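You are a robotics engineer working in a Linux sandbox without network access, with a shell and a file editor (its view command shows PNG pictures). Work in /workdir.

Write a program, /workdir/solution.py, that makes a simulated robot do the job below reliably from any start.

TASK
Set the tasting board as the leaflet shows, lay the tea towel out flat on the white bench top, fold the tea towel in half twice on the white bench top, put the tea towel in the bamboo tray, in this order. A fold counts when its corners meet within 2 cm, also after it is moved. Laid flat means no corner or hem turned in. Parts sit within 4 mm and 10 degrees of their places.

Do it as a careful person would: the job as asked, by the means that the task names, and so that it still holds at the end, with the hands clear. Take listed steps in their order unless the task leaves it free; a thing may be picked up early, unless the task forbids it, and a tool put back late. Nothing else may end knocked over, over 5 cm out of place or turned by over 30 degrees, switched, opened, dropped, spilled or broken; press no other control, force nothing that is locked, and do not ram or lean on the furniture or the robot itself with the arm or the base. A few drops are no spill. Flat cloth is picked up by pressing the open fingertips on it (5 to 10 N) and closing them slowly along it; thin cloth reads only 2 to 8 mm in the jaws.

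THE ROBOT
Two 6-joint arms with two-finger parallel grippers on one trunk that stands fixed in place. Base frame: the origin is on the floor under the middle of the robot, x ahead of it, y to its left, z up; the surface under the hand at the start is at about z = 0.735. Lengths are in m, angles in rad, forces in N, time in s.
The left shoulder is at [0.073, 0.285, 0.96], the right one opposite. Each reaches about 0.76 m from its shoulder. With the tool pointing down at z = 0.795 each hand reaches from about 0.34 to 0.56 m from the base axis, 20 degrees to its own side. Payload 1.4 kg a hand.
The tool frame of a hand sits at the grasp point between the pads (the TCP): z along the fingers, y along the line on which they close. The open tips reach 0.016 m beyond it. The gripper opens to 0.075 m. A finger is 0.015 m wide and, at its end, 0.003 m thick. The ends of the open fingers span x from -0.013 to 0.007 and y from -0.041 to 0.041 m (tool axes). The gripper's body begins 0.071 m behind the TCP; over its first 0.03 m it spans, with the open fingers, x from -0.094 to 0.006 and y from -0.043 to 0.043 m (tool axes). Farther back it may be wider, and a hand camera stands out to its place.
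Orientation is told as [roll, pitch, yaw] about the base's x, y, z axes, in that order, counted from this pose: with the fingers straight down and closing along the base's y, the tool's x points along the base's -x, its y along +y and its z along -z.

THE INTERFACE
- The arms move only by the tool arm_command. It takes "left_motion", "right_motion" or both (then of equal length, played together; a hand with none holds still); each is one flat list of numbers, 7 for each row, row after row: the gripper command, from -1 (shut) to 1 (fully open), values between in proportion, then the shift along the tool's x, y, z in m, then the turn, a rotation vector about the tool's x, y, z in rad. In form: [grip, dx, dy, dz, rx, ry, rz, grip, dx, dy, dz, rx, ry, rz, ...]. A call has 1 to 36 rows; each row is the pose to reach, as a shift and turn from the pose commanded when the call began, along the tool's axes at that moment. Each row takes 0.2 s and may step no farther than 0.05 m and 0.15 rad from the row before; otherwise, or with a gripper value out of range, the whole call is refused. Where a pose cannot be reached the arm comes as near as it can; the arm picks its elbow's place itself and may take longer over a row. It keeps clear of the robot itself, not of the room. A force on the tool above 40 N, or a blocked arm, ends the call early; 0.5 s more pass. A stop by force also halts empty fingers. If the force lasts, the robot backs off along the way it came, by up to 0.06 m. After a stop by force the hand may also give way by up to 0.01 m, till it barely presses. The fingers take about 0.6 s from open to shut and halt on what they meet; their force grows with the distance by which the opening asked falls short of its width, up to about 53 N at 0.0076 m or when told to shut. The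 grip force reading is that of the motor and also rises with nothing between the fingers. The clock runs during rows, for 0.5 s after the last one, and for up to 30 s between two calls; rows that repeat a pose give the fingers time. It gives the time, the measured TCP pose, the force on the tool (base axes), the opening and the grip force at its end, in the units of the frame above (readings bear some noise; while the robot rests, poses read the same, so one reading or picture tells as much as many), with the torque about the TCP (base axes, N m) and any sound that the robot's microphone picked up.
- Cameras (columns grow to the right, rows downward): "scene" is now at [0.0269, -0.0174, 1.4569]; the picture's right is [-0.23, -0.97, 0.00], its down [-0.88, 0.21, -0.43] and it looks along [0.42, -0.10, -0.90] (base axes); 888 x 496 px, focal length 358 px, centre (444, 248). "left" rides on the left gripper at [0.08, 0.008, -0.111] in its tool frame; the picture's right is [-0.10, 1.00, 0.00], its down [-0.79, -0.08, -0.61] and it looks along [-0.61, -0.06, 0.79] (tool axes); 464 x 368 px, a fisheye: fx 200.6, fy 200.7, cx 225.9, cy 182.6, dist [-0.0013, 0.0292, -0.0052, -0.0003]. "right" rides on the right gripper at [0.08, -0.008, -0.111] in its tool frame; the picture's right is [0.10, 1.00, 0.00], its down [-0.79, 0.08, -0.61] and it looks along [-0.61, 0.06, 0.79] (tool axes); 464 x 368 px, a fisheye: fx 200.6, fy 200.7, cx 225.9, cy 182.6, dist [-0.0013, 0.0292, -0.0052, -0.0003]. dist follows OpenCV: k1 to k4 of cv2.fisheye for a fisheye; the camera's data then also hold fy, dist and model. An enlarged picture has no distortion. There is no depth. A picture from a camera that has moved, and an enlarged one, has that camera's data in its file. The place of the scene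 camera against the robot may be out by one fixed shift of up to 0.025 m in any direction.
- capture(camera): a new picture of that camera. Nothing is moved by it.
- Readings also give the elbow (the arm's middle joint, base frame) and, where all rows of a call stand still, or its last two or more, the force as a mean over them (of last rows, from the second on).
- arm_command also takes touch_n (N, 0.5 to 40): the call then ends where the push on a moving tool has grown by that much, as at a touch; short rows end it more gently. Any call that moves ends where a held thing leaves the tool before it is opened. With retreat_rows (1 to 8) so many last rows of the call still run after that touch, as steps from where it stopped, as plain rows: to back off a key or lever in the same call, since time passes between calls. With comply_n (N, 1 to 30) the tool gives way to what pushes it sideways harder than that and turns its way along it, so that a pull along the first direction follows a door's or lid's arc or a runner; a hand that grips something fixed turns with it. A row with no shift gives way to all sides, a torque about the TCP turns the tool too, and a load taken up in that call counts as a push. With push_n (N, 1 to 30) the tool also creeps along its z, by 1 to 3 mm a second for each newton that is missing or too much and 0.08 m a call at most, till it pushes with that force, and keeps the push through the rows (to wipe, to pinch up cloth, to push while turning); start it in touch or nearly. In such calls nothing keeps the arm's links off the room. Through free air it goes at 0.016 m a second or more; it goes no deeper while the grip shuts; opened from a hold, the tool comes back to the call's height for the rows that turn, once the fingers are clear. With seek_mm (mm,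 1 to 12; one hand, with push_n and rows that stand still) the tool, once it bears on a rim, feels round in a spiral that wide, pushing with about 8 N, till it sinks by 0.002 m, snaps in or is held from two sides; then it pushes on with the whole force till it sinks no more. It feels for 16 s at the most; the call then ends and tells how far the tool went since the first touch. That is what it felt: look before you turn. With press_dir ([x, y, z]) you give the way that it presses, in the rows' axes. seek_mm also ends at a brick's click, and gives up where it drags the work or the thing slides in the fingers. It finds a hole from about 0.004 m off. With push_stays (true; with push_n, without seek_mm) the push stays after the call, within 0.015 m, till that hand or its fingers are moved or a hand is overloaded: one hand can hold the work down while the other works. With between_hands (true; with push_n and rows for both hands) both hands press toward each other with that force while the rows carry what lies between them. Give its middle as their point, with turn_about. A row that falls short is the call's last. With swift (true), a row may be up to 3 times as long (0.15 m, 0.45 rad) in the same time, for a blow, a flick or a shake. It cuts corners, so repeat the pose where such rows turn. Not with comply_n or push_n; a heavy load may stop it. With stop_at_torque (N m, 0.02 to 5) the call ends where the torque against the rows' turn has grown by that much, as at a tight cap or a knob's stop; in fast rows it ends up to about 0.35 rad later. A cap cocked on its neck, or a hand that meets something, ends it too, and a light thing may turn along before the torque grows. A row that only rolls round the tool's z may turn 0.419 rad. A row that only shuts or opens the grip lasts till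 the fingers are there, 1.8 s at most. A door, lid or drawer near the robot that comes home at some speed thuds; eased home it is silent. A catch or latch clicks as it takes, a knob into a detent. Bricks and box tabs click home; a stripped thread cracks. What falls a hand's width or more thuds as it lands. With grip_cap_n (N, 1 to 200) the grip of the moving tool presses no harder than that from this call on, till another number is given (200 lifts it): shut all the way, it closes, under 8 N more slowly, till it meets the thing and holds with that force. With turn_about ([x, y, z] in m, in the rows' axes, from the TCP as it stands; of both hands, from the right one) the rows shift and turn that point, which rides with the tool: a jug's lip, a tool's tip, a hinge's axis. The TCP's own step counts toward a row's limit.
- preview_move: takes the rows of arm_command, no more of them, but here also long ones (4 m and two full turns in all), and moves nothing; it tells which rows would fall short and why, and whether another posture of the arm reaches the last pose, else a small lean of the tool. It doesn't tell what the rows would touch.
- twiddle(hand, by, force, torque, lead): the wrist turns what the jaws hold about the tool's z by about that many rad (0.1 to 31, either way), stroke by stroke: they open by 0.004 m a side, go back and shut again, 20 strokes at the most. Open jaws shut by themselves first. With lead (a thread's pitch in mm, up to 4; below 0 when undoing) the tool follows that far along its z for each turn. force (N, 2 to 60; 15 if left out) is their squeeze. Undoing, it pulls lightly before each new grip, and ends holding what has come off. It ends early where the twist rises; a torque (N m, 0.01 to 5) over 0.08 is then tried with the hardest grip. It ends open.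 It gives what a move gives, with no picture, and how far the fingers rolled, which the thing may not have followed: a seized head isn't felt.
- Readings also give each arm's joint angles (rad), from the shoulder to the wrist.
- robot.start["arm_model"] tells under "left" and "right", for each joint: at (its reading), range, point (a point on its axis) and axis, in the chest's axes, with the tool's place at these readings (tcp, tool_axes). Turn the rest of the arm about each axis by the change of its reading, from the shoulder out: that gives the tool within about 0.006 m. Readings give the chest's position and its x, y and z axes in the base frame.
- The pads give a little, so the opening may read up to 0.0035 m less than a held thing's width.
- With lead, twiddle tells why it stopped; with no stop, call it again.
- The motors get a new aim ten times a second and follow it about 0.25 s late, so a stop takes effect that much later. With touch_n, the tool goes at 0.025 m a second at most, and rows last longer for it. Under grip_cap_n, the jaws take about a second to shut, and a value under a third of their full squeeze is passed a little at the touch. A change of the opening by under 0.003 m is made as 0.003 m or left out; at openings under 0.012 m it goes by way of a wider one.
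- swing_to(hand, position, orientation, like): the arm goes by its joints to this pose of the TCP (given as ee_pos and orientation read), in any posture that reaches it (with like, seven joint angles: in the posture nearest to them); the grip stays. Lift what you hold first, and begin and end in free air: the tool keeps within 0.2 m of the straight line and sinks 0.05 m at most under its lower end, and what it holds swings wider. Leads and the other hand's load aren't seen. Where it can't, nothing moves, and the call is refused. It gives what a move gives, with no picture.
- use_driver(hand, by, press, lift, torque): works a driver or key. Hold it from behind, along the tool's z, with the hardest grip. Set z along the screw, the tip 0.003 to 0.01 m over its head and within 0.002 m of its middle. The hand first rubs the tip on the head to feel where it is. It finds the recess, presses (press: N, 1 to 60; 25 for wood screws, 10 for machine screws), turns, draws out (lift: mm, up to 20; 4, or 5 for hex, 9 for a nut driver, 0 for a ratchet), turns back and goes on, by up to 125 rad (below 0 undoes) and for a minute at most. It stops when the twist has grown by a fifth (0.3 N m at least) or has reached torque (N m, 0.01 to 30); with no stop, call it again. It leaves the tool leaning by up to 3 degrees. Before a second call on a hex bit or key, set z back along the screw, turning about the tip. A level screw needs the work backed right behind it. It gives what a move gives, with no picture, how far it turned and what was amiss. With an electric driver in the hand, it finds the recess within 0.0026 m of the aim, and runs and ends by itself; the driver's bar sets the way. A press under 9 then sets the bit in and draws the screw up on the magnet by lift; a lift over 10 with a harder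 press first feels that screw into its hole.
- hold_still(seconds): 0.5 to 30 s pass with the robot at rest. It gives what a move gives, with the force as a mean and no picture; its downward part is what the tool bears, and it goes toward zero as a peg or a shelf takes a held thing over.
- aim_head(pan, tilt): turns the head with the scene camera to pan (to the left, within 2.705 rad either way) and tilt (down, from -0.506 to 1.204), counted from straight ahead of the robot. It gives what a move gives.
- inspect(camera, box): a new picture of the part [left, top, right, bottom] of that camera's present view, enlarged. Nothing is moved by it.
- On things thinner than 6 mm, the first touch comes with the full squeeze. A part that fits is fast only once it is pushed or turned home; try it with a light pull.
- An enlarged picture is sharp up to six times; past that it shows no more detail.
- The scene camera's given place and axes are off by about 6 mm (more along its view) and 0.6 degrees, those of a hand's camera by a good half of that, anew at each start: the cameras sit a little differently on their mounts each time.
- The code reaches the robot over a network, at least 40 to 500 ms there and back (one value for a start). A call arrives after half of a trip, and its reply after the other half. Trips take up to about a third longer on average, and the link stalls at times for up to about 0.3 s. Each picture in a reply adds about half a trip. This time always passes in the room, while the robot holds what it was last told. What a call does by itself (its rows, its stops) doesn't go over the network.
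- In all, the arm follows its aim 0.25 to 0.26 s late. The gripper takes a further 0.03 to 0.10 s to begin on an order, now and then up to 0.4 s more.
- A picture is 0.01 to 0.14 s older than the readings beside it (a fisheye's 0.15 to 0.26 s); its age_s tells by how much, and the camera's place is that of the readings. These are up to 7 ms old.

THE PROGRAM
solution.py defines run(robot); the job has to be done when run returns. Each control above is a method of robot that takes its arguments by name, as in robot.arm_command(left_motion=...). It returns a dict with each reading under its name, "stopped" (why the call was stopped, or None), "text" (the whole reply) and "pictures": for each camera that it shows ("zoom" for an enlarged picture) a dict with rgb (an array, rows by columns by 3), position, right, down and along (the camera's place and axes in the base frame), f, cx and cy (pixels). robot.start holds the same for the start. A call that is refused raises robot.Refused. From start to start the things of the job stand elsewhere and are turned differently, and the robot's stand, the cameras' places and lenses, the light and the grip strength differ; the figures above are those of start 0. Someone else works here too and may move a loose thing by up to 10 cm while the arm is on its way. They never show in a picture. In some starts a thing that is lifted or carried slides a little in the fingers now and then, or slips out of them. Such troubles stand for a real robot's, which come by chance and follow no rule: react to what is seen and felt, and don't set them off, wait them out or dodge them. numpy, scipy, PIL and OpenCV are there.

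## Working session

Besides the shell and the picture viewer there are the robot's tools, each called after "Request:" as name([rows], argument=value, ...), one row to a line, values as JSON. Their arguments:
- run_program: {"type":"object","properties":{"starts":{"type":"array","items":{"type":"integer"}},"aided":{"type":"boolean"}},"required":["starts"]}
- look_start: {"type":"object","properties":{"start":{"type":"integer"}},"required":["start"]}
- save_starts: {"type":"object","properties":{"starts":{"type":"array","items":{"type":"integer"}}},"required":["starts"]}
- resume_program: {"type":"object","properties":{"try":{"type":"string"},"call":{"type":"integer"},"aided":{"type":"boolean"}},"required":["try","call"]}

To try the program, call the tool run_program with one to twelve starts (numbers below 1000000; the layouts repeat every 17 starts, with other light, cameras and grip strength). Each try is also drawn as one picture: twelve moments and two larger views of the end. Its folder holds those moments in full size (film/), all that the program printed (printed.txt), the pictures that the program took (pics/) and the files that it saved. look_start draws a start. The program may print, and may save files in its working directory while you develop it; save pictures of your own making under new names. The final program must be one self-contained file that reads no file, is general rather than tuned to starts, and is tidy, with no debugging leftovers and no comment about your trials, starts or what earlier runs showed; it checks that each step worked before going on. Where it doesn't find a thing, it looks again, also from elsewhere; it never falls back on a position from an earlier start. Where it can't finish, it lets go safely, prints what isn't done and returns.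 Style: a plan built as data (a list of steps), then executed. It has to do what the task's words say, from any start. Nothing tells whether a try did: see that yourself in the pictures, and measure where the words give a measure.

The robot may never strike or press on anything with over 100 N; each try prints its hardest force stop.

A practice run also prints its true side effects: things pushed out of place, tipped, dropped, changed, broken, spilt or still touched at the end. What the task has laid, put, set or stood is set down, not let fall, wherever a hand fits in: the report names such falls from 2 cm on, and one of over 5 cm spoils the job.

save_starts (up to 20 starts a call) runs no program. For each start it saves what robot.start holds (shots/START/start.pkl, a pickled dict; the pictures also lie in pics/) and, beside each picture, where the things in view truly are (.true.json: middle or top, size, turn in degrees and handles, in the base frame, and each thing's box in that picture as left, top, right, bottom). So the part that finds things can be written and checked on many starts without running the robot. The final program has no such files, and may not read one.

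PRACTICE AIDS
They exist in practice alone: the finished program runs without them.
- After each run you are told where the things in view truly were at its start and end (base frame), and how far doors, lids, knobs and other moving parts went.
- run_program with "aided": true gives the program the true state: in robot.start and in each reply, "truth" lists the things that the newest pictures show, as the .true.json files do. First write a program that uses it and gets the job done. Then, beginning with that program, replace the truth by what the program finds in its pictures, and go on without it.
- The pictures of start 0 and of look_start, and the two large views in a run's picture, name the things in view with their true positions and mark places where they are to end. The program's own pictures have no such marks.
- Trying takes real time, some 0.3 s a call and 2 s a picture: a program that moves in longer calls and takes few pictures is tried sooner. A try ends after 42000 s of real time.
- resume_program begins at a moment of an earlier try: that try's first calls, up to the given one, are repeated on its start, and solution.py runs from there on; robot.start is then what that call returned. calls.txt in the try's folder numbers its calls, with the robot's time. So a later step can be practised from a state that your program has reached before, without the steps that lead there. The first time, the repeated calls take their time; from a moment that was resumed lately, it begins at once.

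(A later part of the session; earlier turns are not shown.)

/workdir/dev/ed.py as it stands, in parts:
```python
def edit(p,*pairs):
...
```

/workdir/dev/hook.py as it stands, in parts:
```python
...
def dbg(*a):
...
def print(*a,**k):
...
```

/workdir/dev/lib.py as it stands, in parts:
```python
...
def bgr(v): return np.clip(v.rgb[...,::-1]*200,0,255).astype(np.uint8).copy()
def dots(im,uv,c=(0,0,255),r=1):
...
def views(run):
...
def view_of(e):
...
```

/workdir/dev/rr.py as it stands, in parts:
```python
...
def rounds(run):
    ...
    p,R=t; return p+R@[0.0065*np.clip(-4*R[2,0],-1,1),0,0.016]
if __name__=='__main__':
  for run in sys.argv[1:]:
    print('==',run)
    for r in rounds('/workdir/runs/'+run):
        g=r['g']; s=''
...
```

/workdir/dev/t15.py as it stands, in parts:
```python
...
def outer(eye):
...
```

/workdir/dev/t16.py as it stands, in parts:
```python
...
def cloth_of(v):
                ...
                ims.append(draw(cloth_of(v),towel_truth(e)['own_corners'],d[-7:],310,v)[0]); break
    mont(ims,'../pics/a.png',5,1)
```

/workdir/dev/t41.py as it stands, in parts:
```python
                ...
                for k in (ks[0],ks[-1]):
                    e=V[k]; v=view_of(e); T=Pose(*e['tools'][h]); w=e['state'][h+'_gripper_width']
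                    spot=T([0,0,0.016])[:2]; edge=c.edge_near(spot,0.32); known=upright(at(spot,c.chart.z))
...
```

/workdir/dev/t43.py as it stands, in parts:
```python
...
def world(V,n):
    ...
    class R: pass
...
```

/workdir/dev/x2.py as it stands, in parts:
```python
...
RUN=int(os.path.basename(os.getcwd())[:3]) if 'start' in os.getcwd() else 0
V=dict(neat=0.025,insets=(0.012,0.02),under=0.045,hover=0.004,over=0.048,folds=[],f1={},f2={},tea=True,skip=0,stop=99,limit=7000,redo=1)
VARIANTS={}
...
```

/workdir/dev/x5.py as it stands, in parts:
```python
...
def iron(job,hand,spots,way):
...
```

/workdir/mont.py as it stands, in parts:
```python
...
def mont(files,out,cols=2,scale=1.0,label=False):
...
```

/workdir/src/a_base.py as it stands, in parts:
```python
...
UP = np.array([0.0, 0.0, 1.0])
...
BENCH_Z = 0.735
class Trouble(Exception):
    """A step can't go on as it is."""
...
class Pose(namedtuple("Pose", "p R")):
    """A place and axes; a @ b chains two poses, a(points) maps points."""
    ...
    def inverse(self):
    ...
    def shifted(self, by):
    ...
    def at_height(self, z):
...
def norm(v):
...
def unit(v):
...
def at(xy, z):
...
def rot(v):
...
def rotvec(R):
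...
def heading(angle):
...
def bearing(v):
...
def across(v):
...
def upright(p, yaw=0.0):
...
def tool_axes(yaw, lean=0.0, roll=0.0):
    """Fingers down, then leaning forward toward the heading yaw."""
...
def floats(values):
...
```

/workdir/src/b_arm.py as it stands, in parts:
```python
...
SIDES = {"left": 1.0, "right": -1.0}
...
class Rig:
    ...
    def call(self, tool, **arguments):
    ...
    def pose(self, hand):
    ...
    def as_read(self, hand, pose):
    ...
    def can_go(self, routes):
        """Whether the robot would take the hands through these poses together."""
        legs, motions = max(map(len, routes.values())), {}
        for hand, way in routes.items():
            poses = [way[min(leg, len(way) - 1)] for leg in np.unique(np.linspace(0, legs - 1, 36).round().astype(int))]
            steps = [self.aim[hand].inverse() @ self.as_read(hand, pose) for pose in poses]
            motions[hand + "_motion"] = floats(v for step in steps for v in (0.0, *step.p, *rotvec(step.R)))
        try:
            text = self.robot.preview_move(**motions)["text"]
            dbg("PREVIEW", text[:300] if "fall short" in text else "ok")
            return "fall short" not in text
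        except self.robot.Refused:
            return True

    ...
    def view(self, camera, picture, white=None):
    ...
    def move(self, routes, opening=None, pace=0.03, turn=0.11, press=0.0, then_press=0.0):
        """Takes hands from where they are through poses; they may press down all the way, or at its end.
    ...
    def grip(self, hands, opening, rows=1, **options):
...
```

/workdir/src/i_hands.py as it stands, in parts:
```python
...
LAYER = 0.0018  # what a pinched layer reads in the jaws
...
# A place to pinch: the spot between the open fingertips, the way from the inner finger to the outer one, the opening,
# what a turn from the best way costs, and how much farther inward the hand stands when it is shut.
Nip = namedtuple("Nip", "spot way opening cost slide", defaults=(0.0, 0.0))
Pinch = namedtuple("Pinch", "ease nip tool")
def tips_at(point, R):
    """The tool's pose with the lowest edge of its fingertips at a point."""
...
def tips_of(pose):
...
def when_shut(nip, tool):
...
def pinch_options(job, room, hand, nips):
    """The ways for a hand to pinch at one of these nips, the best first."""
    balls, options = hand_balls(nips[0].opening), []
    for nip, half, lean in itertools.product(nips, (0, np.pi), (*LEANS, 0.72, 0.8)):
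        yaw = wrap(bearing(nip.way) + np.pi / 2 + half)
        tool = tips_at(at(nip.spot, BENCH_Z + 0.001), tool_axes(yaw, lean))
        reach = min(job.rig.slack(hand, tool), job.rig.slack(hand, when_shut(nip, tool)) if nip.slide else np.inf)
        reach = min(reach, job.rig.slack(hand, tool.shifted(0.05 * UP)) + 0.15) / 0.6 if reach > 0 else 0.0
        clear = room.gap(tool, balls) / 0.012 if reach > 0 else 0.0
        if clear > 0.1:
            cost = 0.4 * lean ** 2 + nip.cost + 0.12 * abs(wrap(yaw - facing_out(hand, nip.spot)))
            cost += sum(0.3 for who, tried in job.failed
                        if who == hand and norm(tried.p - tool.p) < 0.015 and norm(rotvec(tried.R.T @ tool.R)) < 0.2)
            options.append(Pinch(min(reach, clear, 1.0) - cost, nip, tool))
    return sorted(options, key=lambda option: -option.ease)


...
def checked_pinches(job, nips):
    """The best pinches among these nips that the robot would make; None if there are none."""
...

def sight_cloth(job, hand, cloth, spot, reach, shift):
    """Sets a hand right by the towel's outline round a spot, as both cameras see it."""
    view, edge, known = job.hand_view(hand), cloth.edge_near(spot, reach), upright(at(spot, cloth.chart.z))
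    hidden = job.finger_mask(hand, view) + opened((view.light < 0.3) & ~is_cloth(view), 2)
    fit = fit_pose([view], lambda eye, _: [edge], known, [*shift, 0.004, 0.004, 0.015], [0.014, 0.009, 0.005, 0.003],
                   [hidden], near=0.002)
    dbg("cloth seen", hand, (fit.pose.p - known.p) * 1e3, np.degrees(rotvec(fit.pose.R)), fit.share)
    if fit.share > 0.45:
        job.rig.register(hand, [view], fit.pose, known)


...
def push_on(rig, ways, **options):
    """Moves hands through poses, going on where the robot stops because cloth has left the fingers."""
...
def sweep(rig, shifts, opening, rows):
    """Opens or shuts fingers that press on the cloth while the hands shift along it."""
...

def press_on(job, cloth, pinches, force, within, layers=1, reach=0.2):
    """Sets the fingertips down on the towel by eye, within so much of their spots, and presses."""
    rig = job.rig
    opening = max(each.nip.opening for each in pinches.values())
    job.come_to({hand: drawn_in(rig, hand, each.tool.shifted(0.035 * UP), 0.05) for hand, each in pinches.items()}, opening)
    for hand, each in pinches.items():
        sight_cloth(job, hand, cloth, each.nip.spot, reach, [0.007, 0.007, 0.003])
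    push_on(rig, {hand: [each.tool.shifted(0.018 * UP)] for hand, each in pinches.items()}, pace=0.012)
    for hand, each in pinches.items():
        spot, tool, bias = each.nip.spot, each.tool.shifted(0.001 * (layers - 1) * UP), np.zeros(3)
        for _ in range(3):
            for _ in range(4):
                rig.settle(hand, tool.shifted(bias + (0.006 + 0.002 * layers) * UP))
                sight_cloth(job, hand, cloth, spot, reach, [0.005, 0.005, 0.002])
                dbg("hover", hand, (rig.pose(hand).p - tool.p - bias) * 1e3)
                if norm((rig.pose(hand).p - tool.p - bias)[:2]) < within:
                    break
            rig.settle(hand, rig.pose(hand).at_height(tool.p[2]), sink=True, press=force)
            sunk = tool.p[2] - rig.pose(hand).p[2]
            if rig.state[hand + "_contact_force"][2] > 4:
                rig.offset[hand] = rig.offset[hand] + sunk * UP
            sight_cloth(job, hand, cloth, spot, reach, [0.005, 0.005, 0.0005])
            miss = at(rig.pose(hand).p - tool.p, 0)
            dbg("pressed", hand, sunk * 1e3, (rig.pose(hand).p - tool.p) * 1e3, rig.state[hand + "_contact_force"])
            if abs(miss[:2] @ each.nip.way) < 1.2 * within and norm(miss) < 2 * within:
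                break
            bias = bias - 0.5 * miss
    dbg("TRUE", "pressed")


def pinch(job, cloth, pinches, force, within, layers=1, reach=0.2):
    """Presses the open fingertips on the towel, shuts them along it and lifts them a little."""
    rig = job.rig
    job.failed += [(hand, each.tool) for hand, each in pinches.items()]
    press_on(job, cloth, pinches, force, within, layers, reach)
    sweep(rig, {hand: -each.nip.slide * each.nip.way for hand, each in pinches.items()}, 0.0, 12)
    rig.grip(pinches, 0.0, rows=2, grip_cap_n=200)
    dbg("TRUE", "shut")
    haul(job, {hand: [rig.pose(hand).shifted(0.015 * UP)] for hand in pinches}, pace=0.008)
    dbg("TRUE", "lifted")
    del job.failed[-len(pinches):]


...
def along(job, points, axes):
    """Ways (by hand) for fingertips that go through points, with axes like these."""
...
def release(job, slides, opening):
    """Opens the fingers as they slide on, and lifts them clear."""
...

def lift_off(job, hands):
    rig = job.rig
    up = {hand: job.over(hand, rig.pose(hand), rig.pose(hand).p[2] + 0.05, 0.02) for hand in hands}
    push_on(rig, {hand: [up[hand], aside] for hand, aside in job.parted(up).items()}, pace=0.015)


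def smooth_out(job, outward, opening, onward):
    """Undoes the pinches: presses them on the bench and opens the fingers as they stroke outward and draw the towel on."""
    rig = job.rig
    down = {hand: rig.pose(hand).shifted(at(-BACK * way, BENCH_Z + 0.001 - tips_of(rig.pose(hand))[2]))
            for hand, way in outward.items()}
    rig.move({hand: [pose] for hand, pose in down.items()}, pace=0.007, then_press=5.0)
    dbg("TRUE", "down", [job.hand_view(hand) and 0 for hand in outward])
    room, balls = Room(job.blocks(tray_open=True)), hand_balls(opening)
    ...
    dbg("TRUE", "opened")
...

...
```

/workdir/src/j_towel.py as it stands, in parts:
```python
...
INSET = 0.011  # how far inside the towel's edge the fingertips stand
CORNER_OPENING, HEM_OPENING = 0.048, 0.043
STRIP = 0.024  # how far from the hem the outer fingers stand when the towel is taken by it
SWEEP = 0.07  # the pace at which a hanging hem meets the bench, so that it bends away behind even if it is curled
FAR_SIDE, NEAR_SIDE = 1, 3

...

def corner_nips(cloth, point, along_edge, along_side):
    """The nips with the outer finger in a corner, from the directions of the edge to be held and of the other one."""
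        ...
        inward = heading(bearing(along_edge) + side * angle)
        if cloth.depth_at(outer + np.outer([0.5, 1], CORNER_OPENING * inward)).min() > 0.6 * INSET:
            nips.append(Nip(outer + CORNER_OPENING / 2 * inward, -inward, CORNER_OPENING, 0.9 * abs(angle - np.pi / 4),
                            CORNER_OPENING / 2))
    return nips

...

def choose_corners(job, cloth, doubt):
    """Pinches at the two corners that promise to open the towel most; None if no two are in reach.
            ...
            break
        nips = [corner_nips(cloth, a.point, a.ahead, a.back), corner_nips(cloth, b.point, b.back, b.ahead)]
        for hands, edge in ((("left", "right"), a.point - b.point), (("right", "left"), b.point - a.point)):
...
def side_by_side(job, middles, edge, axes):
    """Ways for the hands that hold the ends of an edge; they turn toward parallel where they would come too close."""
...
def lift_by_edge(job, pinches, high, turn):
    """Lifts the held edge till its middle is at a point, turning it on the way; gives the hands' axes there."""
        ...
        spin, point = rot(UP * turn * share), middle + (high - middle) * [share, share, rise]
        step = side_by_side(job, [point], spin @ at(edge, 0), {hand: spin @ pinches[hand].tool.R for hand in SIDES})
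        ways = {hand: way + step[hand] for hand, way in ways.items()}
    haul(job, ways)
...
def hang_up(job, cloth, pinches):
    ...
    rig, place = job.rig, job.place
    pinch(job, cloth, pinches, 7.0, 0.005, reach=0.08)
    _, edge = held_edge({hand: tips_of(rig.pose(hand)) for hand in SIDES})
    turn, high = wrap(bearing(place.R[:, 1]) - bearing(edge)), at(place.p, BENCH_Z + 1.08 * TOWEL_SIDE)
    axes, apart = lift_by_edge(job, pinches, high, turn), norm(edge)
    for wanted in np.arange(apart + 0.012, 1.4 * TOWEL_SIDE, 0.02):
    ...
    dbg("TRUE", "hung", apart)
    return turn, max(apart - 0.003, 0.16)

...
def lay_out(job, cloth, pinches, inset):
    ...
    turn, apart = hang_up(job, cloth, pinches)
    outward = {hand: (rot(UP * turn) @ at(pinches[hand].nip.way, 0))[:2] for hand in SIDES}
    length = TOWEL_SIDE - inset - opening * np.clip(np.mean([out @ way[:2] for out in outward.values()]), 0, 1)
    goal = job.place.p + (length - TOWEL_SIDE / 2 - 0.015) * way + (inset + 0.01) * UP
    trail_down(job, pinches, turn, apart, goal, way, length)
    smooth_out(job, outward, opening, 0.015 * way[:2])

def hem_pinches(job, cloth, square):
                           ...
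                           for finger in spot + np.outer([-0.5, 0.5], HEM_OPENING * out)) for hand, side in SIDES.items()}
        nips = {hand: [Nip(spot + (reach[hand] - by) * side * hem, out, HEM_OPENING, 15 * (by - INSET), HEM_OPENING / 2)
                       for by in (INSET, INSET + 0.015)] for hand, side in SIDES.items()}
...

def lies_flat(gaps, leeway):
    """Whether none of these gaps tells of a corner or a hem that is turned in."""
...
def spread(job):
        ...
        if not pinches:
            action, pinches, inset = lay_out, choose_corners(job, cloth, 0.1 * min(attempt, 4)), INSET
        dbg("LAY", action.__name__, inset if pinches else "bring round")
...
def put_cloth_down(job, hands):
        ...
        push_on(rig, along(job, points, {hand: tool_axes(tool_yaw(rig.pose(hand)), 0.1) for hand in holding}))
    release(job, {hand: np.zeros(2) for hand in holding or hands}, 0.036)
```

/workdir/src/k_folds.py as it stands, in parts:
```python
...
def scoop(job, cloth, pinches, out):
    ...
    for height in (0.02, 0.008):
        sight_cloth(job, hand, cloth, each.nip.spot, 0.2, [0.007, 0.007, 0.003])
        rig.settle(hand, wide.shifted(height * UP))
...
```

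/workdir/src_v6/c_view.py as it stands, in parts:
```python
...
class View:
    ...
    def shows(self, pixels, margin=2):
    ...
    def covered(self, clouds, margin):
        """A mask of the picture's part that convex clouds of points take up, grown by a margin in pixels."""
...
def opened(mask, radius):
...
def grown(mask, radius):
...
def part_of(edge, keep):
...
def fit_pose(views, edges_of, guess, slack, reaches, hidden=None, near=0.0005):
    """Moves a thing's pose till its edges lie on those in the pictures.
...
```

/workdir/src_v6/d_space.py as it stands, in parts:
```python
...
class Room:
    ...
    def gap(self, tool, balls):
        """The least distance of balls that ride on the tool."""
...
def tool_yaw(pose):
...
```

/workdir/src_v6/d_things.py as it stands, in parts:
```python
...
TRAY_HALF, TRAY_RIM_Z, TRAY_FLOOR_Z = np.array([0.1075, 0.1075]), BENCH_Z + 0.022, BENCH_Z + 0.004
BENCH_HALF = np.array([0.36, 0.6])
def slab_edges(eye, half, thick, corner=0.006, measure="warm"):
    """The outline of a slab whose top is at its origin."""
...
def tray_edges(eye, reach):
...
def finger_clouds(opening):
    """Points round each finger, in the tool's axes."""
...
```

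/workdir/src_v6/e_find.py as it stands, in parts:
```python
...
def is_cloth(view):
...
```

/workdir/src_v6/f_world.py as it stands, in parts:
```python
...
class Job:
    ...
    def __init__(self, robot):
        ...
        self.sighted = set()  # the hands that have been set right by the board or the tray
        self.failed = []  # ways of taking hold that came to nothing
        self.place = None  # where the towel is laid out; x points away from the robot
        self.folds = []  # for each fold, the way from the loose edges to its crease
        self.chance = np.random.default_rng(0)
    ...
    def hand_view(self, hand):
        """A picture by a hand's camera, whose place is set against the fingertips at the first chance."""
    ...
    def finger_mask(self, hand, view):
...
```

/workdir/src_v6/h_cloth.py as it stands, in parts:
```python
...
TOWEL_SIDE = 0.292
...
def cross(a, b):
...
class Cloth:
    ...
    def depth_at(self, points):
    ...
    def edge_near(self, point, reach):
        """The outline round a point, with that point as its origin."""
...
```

View /workdir/pics/a.png

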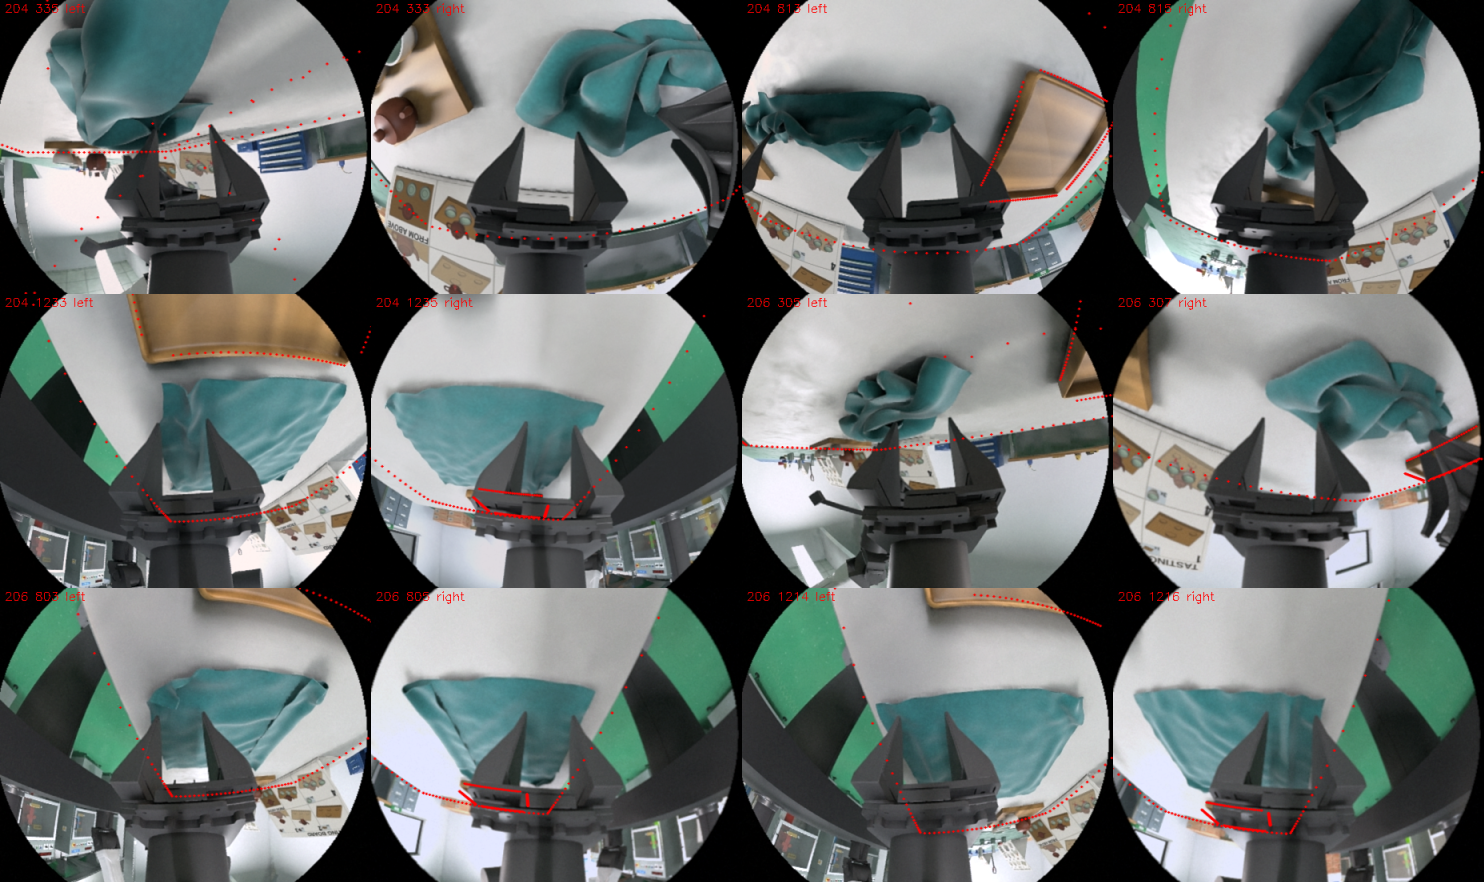

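```bash
cd /workdir/dev; cat > t44.py <<'E'
from t16 import *
import rr,os,lib
def plumb(view,hidden,show=None):
    img=np.log(view.light+0.05).astype(np.float32)
    gx,gy=(ndimage.gaussian_filter(img,1.0,order=o) for o in ((0,1),(1,0)))
    xx,xy,yy=(ndimage.gaussian_filter(m,2.0) for m in (gx*gx,gx*gy,gy*gy))
    sharp=np.hypot(xx-yy,2*xy); g=np.hypot(gx,gy)
    px=np.argwhere((sharp>0.93*(xx+yy))&(g>0.015)&(g*g>xx+yy)&~hidden)
    ang=0.5*np.arctan2(2*xy,xx-yy)[tuple(px.T)]; uv=px[:,::-1].astype(float)
    rays=view.rays(uv); n=unit(np.cross(rays,view.rays(uv+heading(ang+np.pi/2))))
    keep=view.shows(uv,6)&(norm((uv-view.centre)/view.focal)<1.04)&(rays[:,2]>-0.15)&(np.abs(n[:,2])<0.15)
    n=n[keep]; uv=uv[keep]; x=np.zeros(2)
    if len(n)<10: return x,0,np.eye(2)
    for width in (0.05,0.04,0.03,0.02,0.02,0.02):
        miss=n[:,2]+n[:,:2]@x; w=np.exp(-(miss/width)**2/2)
        H=n[:,:2].T@(n[:,:2]*w[:,None])/0.06**2+np.eye(2)/0.04**2
        x=x-np.linalg.solve(H,n[:,:2].T@(w*miss)/0.06**2+x/0.04**2)
    if show is not None: dots(show,uv,(255,0,0),0.5); dots(show,uv[w>0.5],(0,0,255),0.5)
    return x,w.sum(),np.linalg.inv(H)
def hidden_of(e,v,h):
    T=Pose(*e['tools'][h]); w=e['state'][h+'_gripper_width']; cube=np.array(list(itertools.product((-1,1),repeat=3)))
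    return grown(opened(v.light<0.42,3)|is_cloth(v),5)|v.covered([T(cl) for cl in finger_clouds(w)],4)
if __name__=='__main__':
  ims=[]
  for run in sys.argv[1:]:
    V=views(run); R=rr.rounds('/workdir/runs/'+run)
    for r in R[-8:]:
        if 'shut' not in r['g']: continue
        m=r['g']['pressed']; c=cloth_of(view_of(V[r['before']['n']]))
        for h in SIDES:
            miss=r['g']['shut']['w'][h]<0.0007; res=[]
            ks=[k for k in V if r['n']<k<=m['n'] and V[k]['cam']==h]
            for k in (ks[0],ks[-1]):
                e=V[k]; v=view_of(e); T=Pose(*e['tools'][h]); w=e['state'][h+'_gripper_width']
                spot=T([0,0,0.016])[:2]; edge=c.edge_near(spot,0.32); known=upright(at(spot,c.chart.z))
                hid=v.covered([T(cl) for cl in finger_clouds(w)],2).astype(np.float32)+opened((v.light<0.3)&~is_cloth(v),2)
                f=fit_pose([v],lambda eye,_:[edge],known,[0.006,0.006,0.003,0.04,0.04,0.02],[0.014,0.009,0.005,0.003],[hid],near=0.002)
                im=bgr(v); x,cnt,C=plumb(v,hidden_of(e,v,h),im); up=unit([*x,1])
                res+=['|',np.degrees((f.pose.R.T@T.R)[2,1]).round(1),np.degrees(up@T.R[:,1]).round(1),int(cnt)]
            if r is R[-1] or r is R[-5]: ims.append(im)
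            print(run[-3:],r['n'],h[0],round(tool_yaw(T),1),*res,'MISS' if miss else '')
  mont(ims,'../pics/a.png',4,0.8)
E
python3 t44.py 037_start204 037_start206 037_start216
```

```text
204 966 l 0.7 | 0.1 0.3 0 | -0.9 0.0 0 
204 966 r -0.7 | -2.6 -0.4 0 | -2.9 -3.1 14 
204 1005 l -0.9 | 0.1 0.0 0 | -0.4 0.0 0 
204 1005 r 0.7 | -0.2 -3.7 230 | -0.0 -3.7 339 MISS
204 1049 l -1.3 | -0.4 -0.1 277 | -0.2 0.1 228 
204 1049 r 0.6 | -2.2 -3.7 70 | -2.8 -3.3 81 
204 1089 l -1.5 | 1.1 -0.2 24 | -0.3 -0.1 6 
204 1089 r 1.6 | 2.8 3.1 149 | 3.9 3.6 70 MISS
204 1124 l -1.5 | -0.6 -0.1 65 | -0.1 -0.2 58 
204 1124 r 1.6 | 4.3 3.0 35 | 2.2 3.5 18 MISS
204 1159 l -1.5 | 0.5 -0.1 18 | 0.8 -0.4 6 
204 1159 r 1.6 | 1.7 3.6 140 | 4.0 3.5 80 MISS
204 1194 l -1.6 | 0.1 1.6 22 | -0.6 0.9 38 
204 1194 r 1.6 | 5.2 4.1 38 | 1.7 3.1 11 MISS
204 1229 l -1.6 | 0.2 0.0 23 | 0.9 0.1 32 
204 1229 r 1.6 | 4.9 3.0 119 | 4.8 3.0 80 MISS
206 951 l -1.6 | -3.6 -2.2 189 | -2.2 -2.7 97 
206 951 r 1.6 | 3.5 1.6 160 | 0.5 1.9 180 
206 986 l -1.5 | -2.3 -2.7 49 | -2.9 -3.5 22 
206 986 r -1.5 | 0.5 1.4 62 | -0.3 0.6 61 
206 1026 l -1.6 | -3.0 -2.2 94 | -4.2 0.6 174 MISS
206 1026 r 1.5 | 1.0 0.9 45 | 0.0 2.4 45 
206 1061 l -1.6 | -3.3 -3.4 107 | -2.1 -1.0 43 MISS
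206 1061 r 1.5 | -0.5 -0.1 386 | -0.3 0.4 187 
206 1096 l 1.5 | 4.1 2.9 90 | 2.5 1.1 42 MISS
206 1096 r 1.5 | -0.2 -0.7 287 | -0.4 -0.6 176 
206 1131 l -1.6 | -3.0 -2.1 41 | -0.9 -1.1 7 MISS
206 1131 r 1.6 | -1.2 -1.9 335 | -0.3 -1.7 208 
206 1166 l -1.6 | -4.5 -0.2 77 | -2.9 -0.9 22 MISS
206 1166 r 1.6 | -0.4 0.4 236 | -1.0 -0.8 173 
206 1210 l -1.6 | -3.6 -1.2 141 | -0.9 -1.1 142 MISS
206 1210 r 1.6 | 0.0 1.2 144 | -1.1 0.9 145 
216 1003 l -0.5 | -0.8 3.1 44 | -0.6 3.2 50 
216 1003 r 0.7 | -1.4 -0.0 120 | -2.4 -0.1 102 
216 1042 l 0.7 | 1.3 0.8 62 | 1.6 0.4 52 MISS
216 1042 r -0.7 | -2.1 -0.0 39 | -1.9 1.2 31 
216 1077 l -1.1 | -1.9 -1.7 201 | -2.5 -1.1 140 
216 1077 r 0.8 | 0.3 0.8 175 | 0.3 1.1 149 
216 1116 l 0.6 | 1.5 0.5 61 | 1.7 0.3 67 
216 1116 r -0.7 | -2.7 -0.2 0 | -1.9 -0.2 0 
216 1155 l -0.8 | -2.2 4.7 25 | -1.2 4.7 16 
216 1155 r 1.0 | 1.1 0.0 80 | -1.6 0.2 72 
216 1194 l -1.5 | -3.5 -1.7 20 | -2.0 -2.1 20 
216 1194 r -1.5 | -1.0 1.1 39 | -0.6 -0.1 0 
216 1230 l -1.6 | -1.9 -1.6 41 | -1.8 -1.8 67 MISS
216 1230 r 1.6 | -0.8 -0.4 113 | 0.0 -0.9 83 
216 1265 l -1.6 | -1.1 -1.3 123 | -2.7 -3.2 19 MISS
216 1265 r 1.6 | -0.0 0.1 344 | 0.2 0.5 134 
```

View /workdir/pics/a.png

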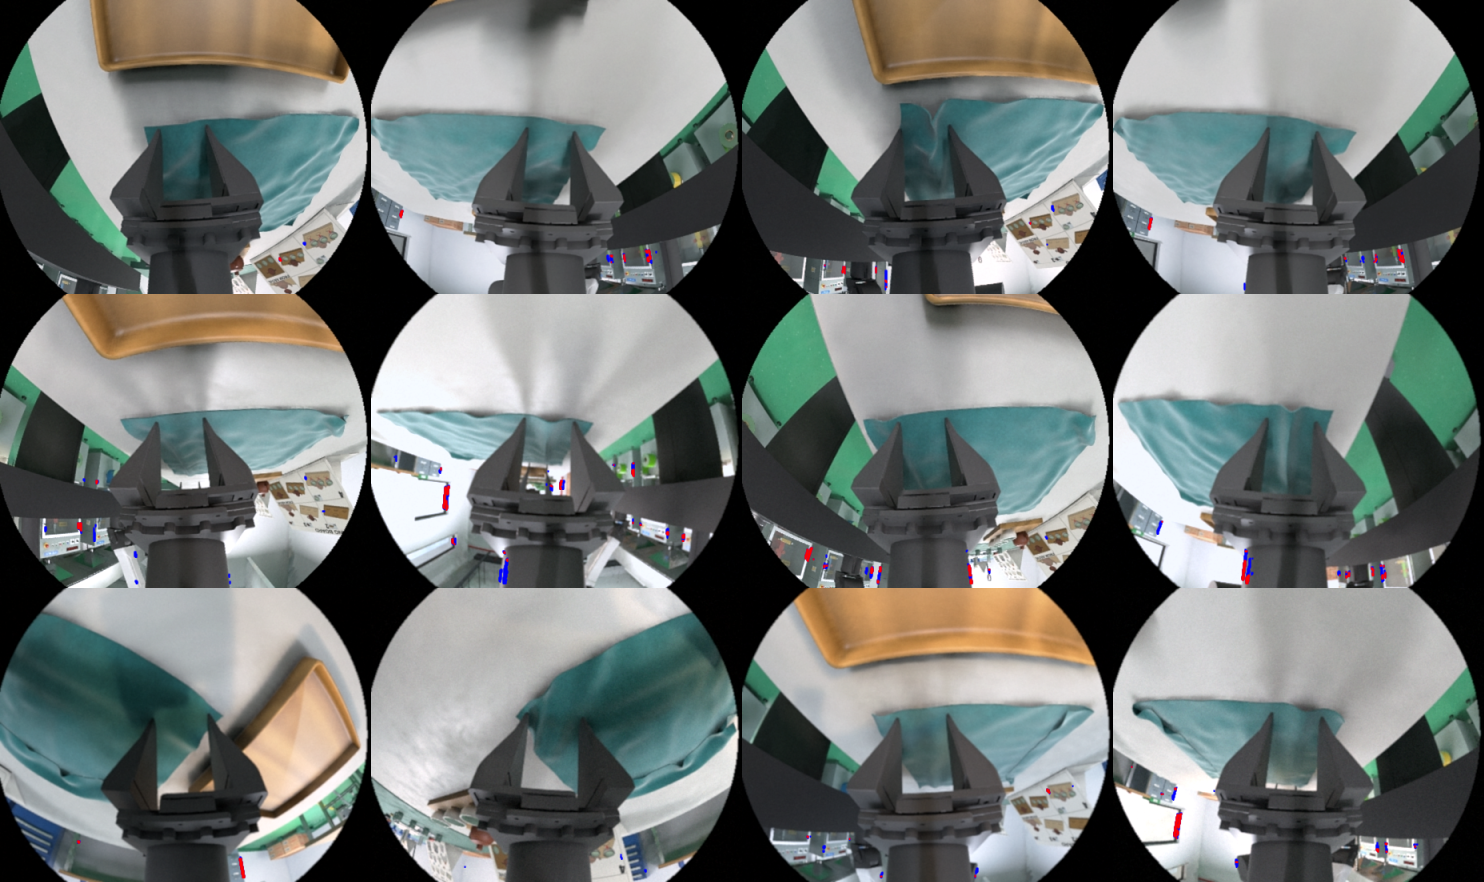

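```bash
cd /workdir/dev; cat > t45.py <<'E'
from t43 import *
from t44 import plumb,hidden_of
def moved(edges,P): return [e._replace(points=P(e.points),along=e.along@P.R.T,outward=e.outward@P.R.T) for e in edges]
for run in sys.argv[1:]:
    V=views(run); R=rr.rounds('/workdir/runs/'+run); D={h:[] for h in SIDES}
    sv,tray,bench=world(V,R[-1]['n'])
    for r in R[:26]:
        if 'shut' not in r['g'] or r['ins']=='0.011': continue
        m=r['g']['pressed']; c=cloth_of(view_of(V[r['before']['n']]))
        for h in SIDES:
            ks=[k for k in V if r['n']<k<=m['n'] and V[k]['cam']==h]; res=[]
            for k in (ks[0],ks[-1]):
                e=V[k]; v=view_of(e); T=Pose(*e['tools'][h]); w=e['state'][h+'_gripper_width']
                spot=T([0,0,0.016])[:2]; edge=c.edge_near(spot,0.32); known=upright(at(spot,c.chart.z))
                hid=v.covered([T(cl) for cl in finger_clouds(w)],2).astype(np.float32)+opened((v.light<0.3)&~is_cloth(v),2)
                B=[x for x in slab_edges(bench.inverse()(v.pose.p),BENCH_HALF,0.025,0.02,'-green')]
                B=moved([part_of(x,norm(bench(x.points)-v.pose.p)<0.6) for x in B if norm(bench(x.points)-v.pose.p).min()<0.6],known.inverse()@bench)
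                rim=tray.at_height(TRAY_RIM_Z); Tr=moved(tray_edges(rim.inverse()(v.pose.p),0),known.inverse()@rim)
                sg=np.sign(T.R[0,1])
                for es in ([edge],[edge,*B],[edge,*B,*Tr]):
                    f=fit_pose([v],lambda eye,_:es,known,[0.006,0.006,0.003,0.04,0.04,0.02],[0.014,0.009,0.005,0.003],[hid],near=0.002)
                    res.append(-sg*np.degrees((f.pose.R.T@T.R)[2,1]))
                x,cnt,C=plumb(v,hidden_of(e,v,h)); res.append(-sg*np.degrees(unit([*x,1])@T.R[:,1]))
            D[h].append(res+[r['g']['shut']['w'][h]<0.0007])
    for h in SIDES:
        A=np.array(D[h],float)
        if len(A): print(run[-3:],h[0],len(A),int(A[:,-1].sum()),'med',np.median(A[:,:8],0).round(1),'sd',A[:,:8].std(0).round(1),flush=True)
E
python3 t45.py 037_start204 037_start206 037_start211 037_start213 037_start216 037_start220
```

```text
204 l 6 0 med [-0.2  0.5  0.8  0.1  0.2  0.8  1.1  0.2] sd [1.  0.8 0.6 0.7 1.  1.  0.6 0.5]
204 r 6 5 med [3.8 4.6 5.1 3.1 3.3 4.  4.4 3.3] sd [1.2 1.3 1.6 0.4 1.1 1.2 0.5 0.6]
206 l 10 7 med [3.1 3.1 3.2 2.1 2.1 2.3 2.3 1.1] sd [0.7 0.9 0.8 0.9 1.  1.  0.9 1.2]
206 r 10 0 med [-0.2 -0.3 -1.   0.3 -0.3 -0.1 -0.1  0.2] sd [1.3 1.4 1.5 1.1 0.7 0.7 0.9 1.2]
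211 l 15 0 med [-0.   0.8  0.8 -0.   0.7  0.9  1.   0.3] sd [1.1 0.9 0.8 0.9 1.2 1.  0.9 1.1]
211 r 15 1 med [-1.3 -0.8 -0.8 -1.5 -1.  -0.7 -0.9 -1.1] sd [1.1 1.  1.  0.7 1.  0.6 0.6 1. ]Traceback (most recent call last):
  File "/workdir/dev/t45.py", line 6, in <module>
    sv,tray,bench=world(V,R[-1]['n'])
                  ~~~~~^^^^^^^^^^^^^^
  File "/workdir/dev/t43.py", line 5, in world
    k=max(k for k in V if k<=n and V[k]['cam']=='scene' and V[k]['pic'].get('f',0)<400 and V[k]['pic']['f']>300); v=view_of(V[k])
ValueError: max() iterable argument is empty
```

```bash
cd /workdir/dev; cat corn.py | head -30; python3 seq.py 5 300 037_start211:532,831,683 037_start213:503,683,901 037_start216:474,676 037_start220:493,648 037_start206:1026 037_start210:1099,1173 037_start204:1005 037_start217:573
```

```text
from t16 import *
import rr
# corn.py RUN:n,n  -> whole + 4 corner crops
def crops(run,n,V):
    e=V[min((k for k in V if V[k]['cam']=='scene'),key=lambda k:abs(k-n))]; v=view_of(e); c=cloth_of(v); sq=c.square(0.0); G=c.gaps(sq); t=towel_truth(e)
    row=[]
    for i in (3,2,1,0):
        ch=Chart(sq[i]+0.022*unit(sq.mean(0)-sq[i])*1.41,0.04,0.0008,c.chart.z); im=np.clip(ch.draw(v,v.rgb)[...,::-1]*290,0,255).astype(np.uint8); row.append(np.ascontiguousarray(im.transpose(1,0,2)[::-1,::-1]))
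        cv2.putText(row[-1],f"{G[i].size*1e3:.0f}/{G[i].cut*1e3:.0f}",(30,55),0,.4,(0,0,255),1)
    im=np.vstack([np.hstack([row[1],row[2]]),np.hstack([row[0],row[3]])]); im=np.ascontiguousarray(im)
    cv2.putText(im,f"{run[-3:]} {n} {t and t.get('lies_open')}",(45,105),0,.42,(0,0,0),1); return im
ims=[]
for a in sys.argv[2:]:
    run,*ns=a.split(':'); V=views(run)
    ns=[int(x) for x in ns[0].split(',')] if ns else [r['after']['n'] for r in rr.rounds('/workdir/runs/'+run) if r['after'] and r['after']['open']>=0.87 and 'laid' in r['g']][:4]
    ims+=[crops(run,n,V) for n in ns]
mont(ims,'../pics/a.png',int(sys.argv[1]),1)
```

View /workdir/pics/a.png

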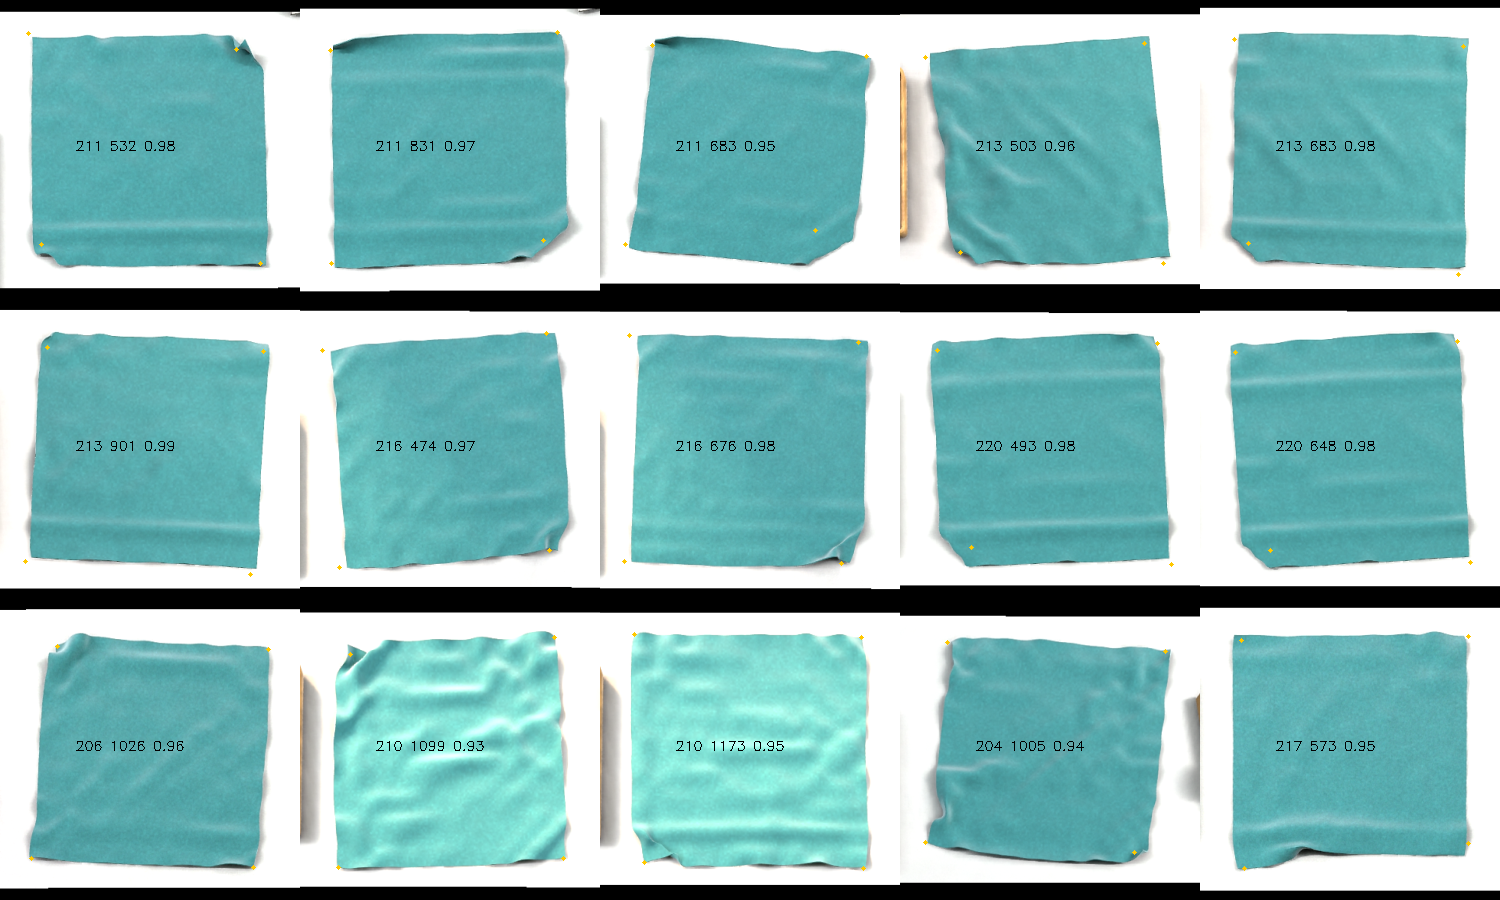

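```bash
cd /workdir; cp -r src src_v7; cd dev; cat ed.py; python3 - <<'E'
from ed import *
edit('src/b_arm.py',
('''            steps = [self.aim[hand].inverse() @ self.as_read(hand, pose) for pose in poses]
            motions[hand + "_motion"] = floats(v for step in steps for v in (0.0, *step.p, *rotvec(step.R)))
''','''            turn, rows = np.zeros(3), []
            for step in (self.aim[hand].inverse() @ self.as_read(hand, pose) for pose in poses):
                short = rotvec(step.R)
                turn = min(short, short - 2 * np.pi * unit(short), key=lambda each: norm(each - turn))
                rows += [0.0, *step.p, *turn]
            motions[hand + "_motion"] = floats(rows)
'''))
edit('src/f_world.py',
('''        self.failed = []  # ways of taking hold that came to nothing
''','''        self.failed = []  # ways of taking hold that came to nothing
        self.outer = {}  # by hand that holds the towel's edge: the side of the outer finger along the tool's y
'''))
edit('src/i_hands.py',
('''# what a turn from the best way costs, and how much farther inward the hand stands when it is shut.
Nip = namedtuple("Nip", "spot way opening cost slide", defaults=(0.0, 0.0))''',
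'''# what a turn from the best way costs, how much farther inward the hand stands when it is shut, and the angle by which
# the outer finger is the lower one.
Nip = namedtuple("Nip", "spot way opening cost slide dip", defaults=(0.0, 0.0, 0.0))'''),
('''        tool = tips_at(at(nip.spot, BENCH_Z + 0.001), tool_axes(yaw, lean))
''','''        tool = tips_at(at(nip.spot, BENCH_Z + 0.001), rot(at(nip.dip * across(nip.way), 0)) @ tool_axes(yaw, lean))
'''),
('''def sight_cloth(job, hand, cloth, spot, reach, shift):
    """Sets a hand right by the towel's outline round a spot, as both cameras see it."""
    view, edge, known = job.hand_view(hand), cloth.edge_near(spot, reach), upright(at(spot, cloth.chart.z))
    hidden = job.finger_mask(hand, view) + opened((view.light < 0.3) & ~is_cloth(view), 2)
    fit = fit_pose([view], lambda eye, _: [edge], known, [*shift, 0.004, 0.004, 0.015], [0.014, 0.009, 0.005, 0.003],
                   [hidden], near=0.002)
''','''def sight_cloth(job, hand, cloth, spot, shift):
    """Sets a hand right by the towel's outline round a spot, as both cameras see it; a flat towel also tells its tilt."""
    reach, tilt = (0.32, 0.01) if job.folds or cloth.area > 0.7 * TOWEL_SIDE ** 2 else (0.08, 0.004)
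    view, edge, known = job.hand_view(hand), cloth.edge_near(spot, reach), upright(at(spot, cloth.chart.z))
    hidden = job.finger_mask(hand, view) + opened((view.light < 0.3) & ~is_cloth(view), 2)
    fit = fit_pose([view], lambda eye, _: [edge], known, [*shift, tilt, tilt, 0.015], [0.014, 0.009, 0.005, 0.003],
                   [hidden], near=0.002)
'''),
('def press_on(job, cloth, pinches, force, within, layers=1, reach=0.2):','def press_on(job, cloth, pinches, force, within, layers=1):'),
('each.nip.spot, reach, [0.007','each.nip.spot, [0.007'),
('sight_cloth(job, hand, cloth, spot, reach, [0.005, 0.005, 0.002])','sight_cloth(job, hand, cloth, spot, [0.005, 0.005, 0.002])'),
('sight_cloth(job, hand, cloth, spot, reach, [0.005, 0.005, 0.0005])','sight_cloth(job, hand, cloth, spot, [0.005, 0.005, 0.0005])'),
('''def pinch(job, cloth, pinches, force, within, layers=1, reach=0.2):''','''def pinch(job, cloth, pinches, force, within, layers=1):'''),
('''    press_on(job, cloth, pinches, force, within, layers, reach)
    sweep(rig, {hand: -each.nip.slide * each.nip.way for hand, each in pinches.items()}, 0.0, 12)
    rig.grip(pinches, 0.0, rows=2, grip_cap_n=200)
    dbg("TRUE", "shut")
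''','''    press_on(job, cloth, pinches, force, within, layers)
    slides = {hand: each.nip.slide * each.nip.way for hand, each in pinches.items()}
    job.outer = {hand: np.sign(each.tool.R[:2, 1] @ each.nip.way) for hand, each in pinches.items() if each.nip.slide}
    sweep(rig, {hand: -slide for hand, slide in slides.items()}, 0.0, 12)
    rig.grip(pinches, 0.0, rows=2, grip_cap_n=200)
    dbg("TRUE", "shut")
    if min(rig.width(hand) for hand in pinches) < 0.35 * LAYER:
        sweep(rig, {hand: 1.2 * slide for hand, slide in slides.items()}, min(each.nip.opening for each in pinches.values()), 8)
        lift_off(job, pinches)
        raise Trouble("the fingers didn't catch the towel")
'''),
('''def lift_off(job, hands):
    rig = job.rig
''','''def lift_off(job, hands):
    rig, job.outer = job.rig, {}
'''),
('''def smooth_out(job, outward, opening, onward):
    """Undoes the pinches: presses them on the bench and opens the fingers as they stroke outward and draw the towel on."""
    rig = job.rig
''','''def smooth_out(job, hands, opening, onward):
    """Undoes the pinches: presses them on the bench and opens the fingers as they stroke outward and draw the towel on."""
    rig = job.rig
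    outward = {hand: job.outer[hand] * unit(rig.pose(hand).R[:2, 1]) for hand in hands}
'''))
edit('src/k_folds.py',('each.nip.spot, 0.2, [0.007','each.nip.spot, [0.007'))
edit('src/j_towel.py',
('''CORNER_OPENING, HEM_OPENING = 0.048, 0.043
''','''CORNER_OPENING, HEM_OPENING = 0.048, 0.043
DIP = 0.02  # how much the hand tilts so that the finger which gathers the cloth bears on it
'''),
('def corner_nips(cloth, point, along_edge, along_side):','def corner_nips(cloth, opening, point, along_edge, along_side):'),
('''        if cloth.depth_at(outer + np.outer([0.5, 1], CORNER_OPENING * inward)).min() > 0.6 * INSET:
            nips.append(Nip(outer + CORNER_OPENING / 2 * inward, -inward, CORNER_OPENING, 0.9 * abs(angle - np.pi / 4),
                            CORNER_OPENING / 2))
''','''        if cloth.depth_at(outer + np.outer([0.5, 1], opening * inward)).min() > 0.6 * INSET:
            nips.append(Nip(outer + opening / 2 * inward, -inward, opening, 0.9 * abs(angle - np.pi / 4), opening / 2, DIP))
'''),
('def choose_corners(job, cloth, doubt):','def choose_corners(job, cloth, opening, doubt):'),
('nips = [corner_nips(cloth, a.point, a.ahead, a.back), corner_nips(cloth, b.point, b.back, b.ahead)]','nips = [corner_nips(cloth, opening, a.point, a.ahead, a.back), corner_nips(cloth, opening, b.point, b.back, b.ahead)]'),
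('''        step = side_by_side(job, [point], spin @ at(edge, 0), {hand: spin @ pinches[hand].tool.R for hand in SIDES})
''','''        apart = max(norm(edge), min(norm(edge) + 0.12 * rise, LEAST_APART))
        step = side_by_side(job, [point], spin @ at(apart * unit(edge), 0), {hand: spin @ pinches[hand].tool.R for hand in SIDES})
'''),
('''FAR_SIDE, NEAR_SIDE''','''LEAST_APART = 0.16  # how far the hands keep apart while the towel hangs from them
FAR_SIDE, NEAR_SIDE'''),
('pinch(job, cloth, pinches, 7.0, 0.005, reach=0.08)','pinch(job, cloth, pinches, 7.0, 0.005)'),
('axes, apart = lift_by_edge(job, pinches, high, turn), norm(edge)','axes, apart = lift_by_edge(job, pinches, high, turn), max(norm(edge), LEAST_APART)'),
('max(apart - 0.003, 0.16)','max(apart - 0.003, LEAST_APART)'),
('''    outward = {hand: (rot(UP * turn) @ at(pinches[hand].nip.way, 0))[:2] for hand in SIDES}
    length = TOWEL_SIDE - inset - opening * np.clip(np.mean([out @ way[:2] for out in outward.values()]), 0, 1)
''','''    outward = np.mean([rot(UP * turn) @ at(each.nip.way, 0) for each in pinches.values()], 0)
    length = TOWEL_SIDE - inset - opening * np.clip(outward @ way, 0, 1)
'''),
('smooth_out(job, outward, opening, 0.015 * way[:2])','smooth_out(job, SIDES, opening, 0.015 * way[:2])'),
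('15 * (by - INSET), HEM_OPENING / 2)','15 * (by - INSET), HEM_OPENING / 2, DIP)'),
('''    release(job, {hand: np.zeros(2) for hand in holding or hands}, 0.036)
''','''    holding = holding or hands
    if all(hand in job.outer and rig.pose(hand).p[2] < BENCH_Z + 0.06 for hand in holding):
        smooth_out(job, holding, HEM_OPENING, np.zeros(2))
    else:
        release(job, {hand: np.zeros(2) for hand in holding}, 0.036)
'''),
('''def lies_flat(gaps, leeway):''','''def iron(job, cloth, gap):
    """Pins the towel with one finger, strokes outward over a curled-up corner with the other and presses it flat."""
    rig, wide, narrow = job.rig, 0.072, 0.012
    end = gap.point - (gap.size - V["beyond"]) * gap.way
    nips = [Nip(end - wide / 2 * way, way, wide, abs(angle), (wide - narrow) / 2, -V["skim"])
            for angle in (-0.3, 0.0, 0.3) for way in [heading(bearing(gap.way) + angle)]]
    pinches = max((checked_pinches(job, {hand: nips}) for hand in SIDES), key=ease_of)
    for hand, (ease, nip, tool) in (pinches or {}).items():
        start = nip._replace(spot=nip.spot - nip.slide * nip.way, opening=narrow)
        press_on(job, cloth, {hand: Pinch(ease, start, when_shut(nip, tool))}, 6.0, 0.005)
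        sweep(rig, {hand: nip.slide * nip.way}, wide, 12)
        dbg("TRUE", "stroked", job.hand_view(hand) and 0)
        now = rig.pose(hand)
        rig.move({hand: [tips_at(tips_of(now), rot(at((V["skim"] + 0.04) * across(nip.way), 0)) @ now.R)]}, turn=0.03, press=7.0)
        rig.call("hold_still", seconds=V["hold"])
        dbg("TRUE", "ironed", job.hand_view(hand) and 0)
        dbg("TRUE", "off", push_on(rig, {hand: [rig.pose(hand).shifted(0.03 * UP)]}), job.hand_view(hand) and 0)
        lift_off(job, [hand])


def lies_flat(gaps, leeway):'''),
('choose_corners(job, cloth, 0.1 * min(attempt, 4))','choose_corners(job, cloth, V["openings"][attempt % 2], 0.1 * min(attempt, 4))'))
E
sed -i 's/^V=dict(neat/V=dict(beyond=0.008,skim=0.05,hold=1.0,openings=(0.048,0.041),neat/' x2.py
grep -n "capture\|inspect" ../runs/037_start211/calls.txt | awk '{n=$1; sub(/:/," ",n)} {print}' | grep scene | sed -n 20,60p | cut -c1-80
```

```text
def edit(p,*pairs):
    p='/workdir/'+p; s=open(p).read()
    for a,b in pairs:
        assert s.count(a)==1,(p,a[:60],s.count(a))
        s=s.replace(a,b)
    open(p,'w').write(s)
def cut(p,a,b,new=''):
    p='/workdir/'+p; s=open(p).read(); i=s.index(a); j=s.index(b,i) if b else len(s); open(p,'w').write(s[:i]+new+s[j:])
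```

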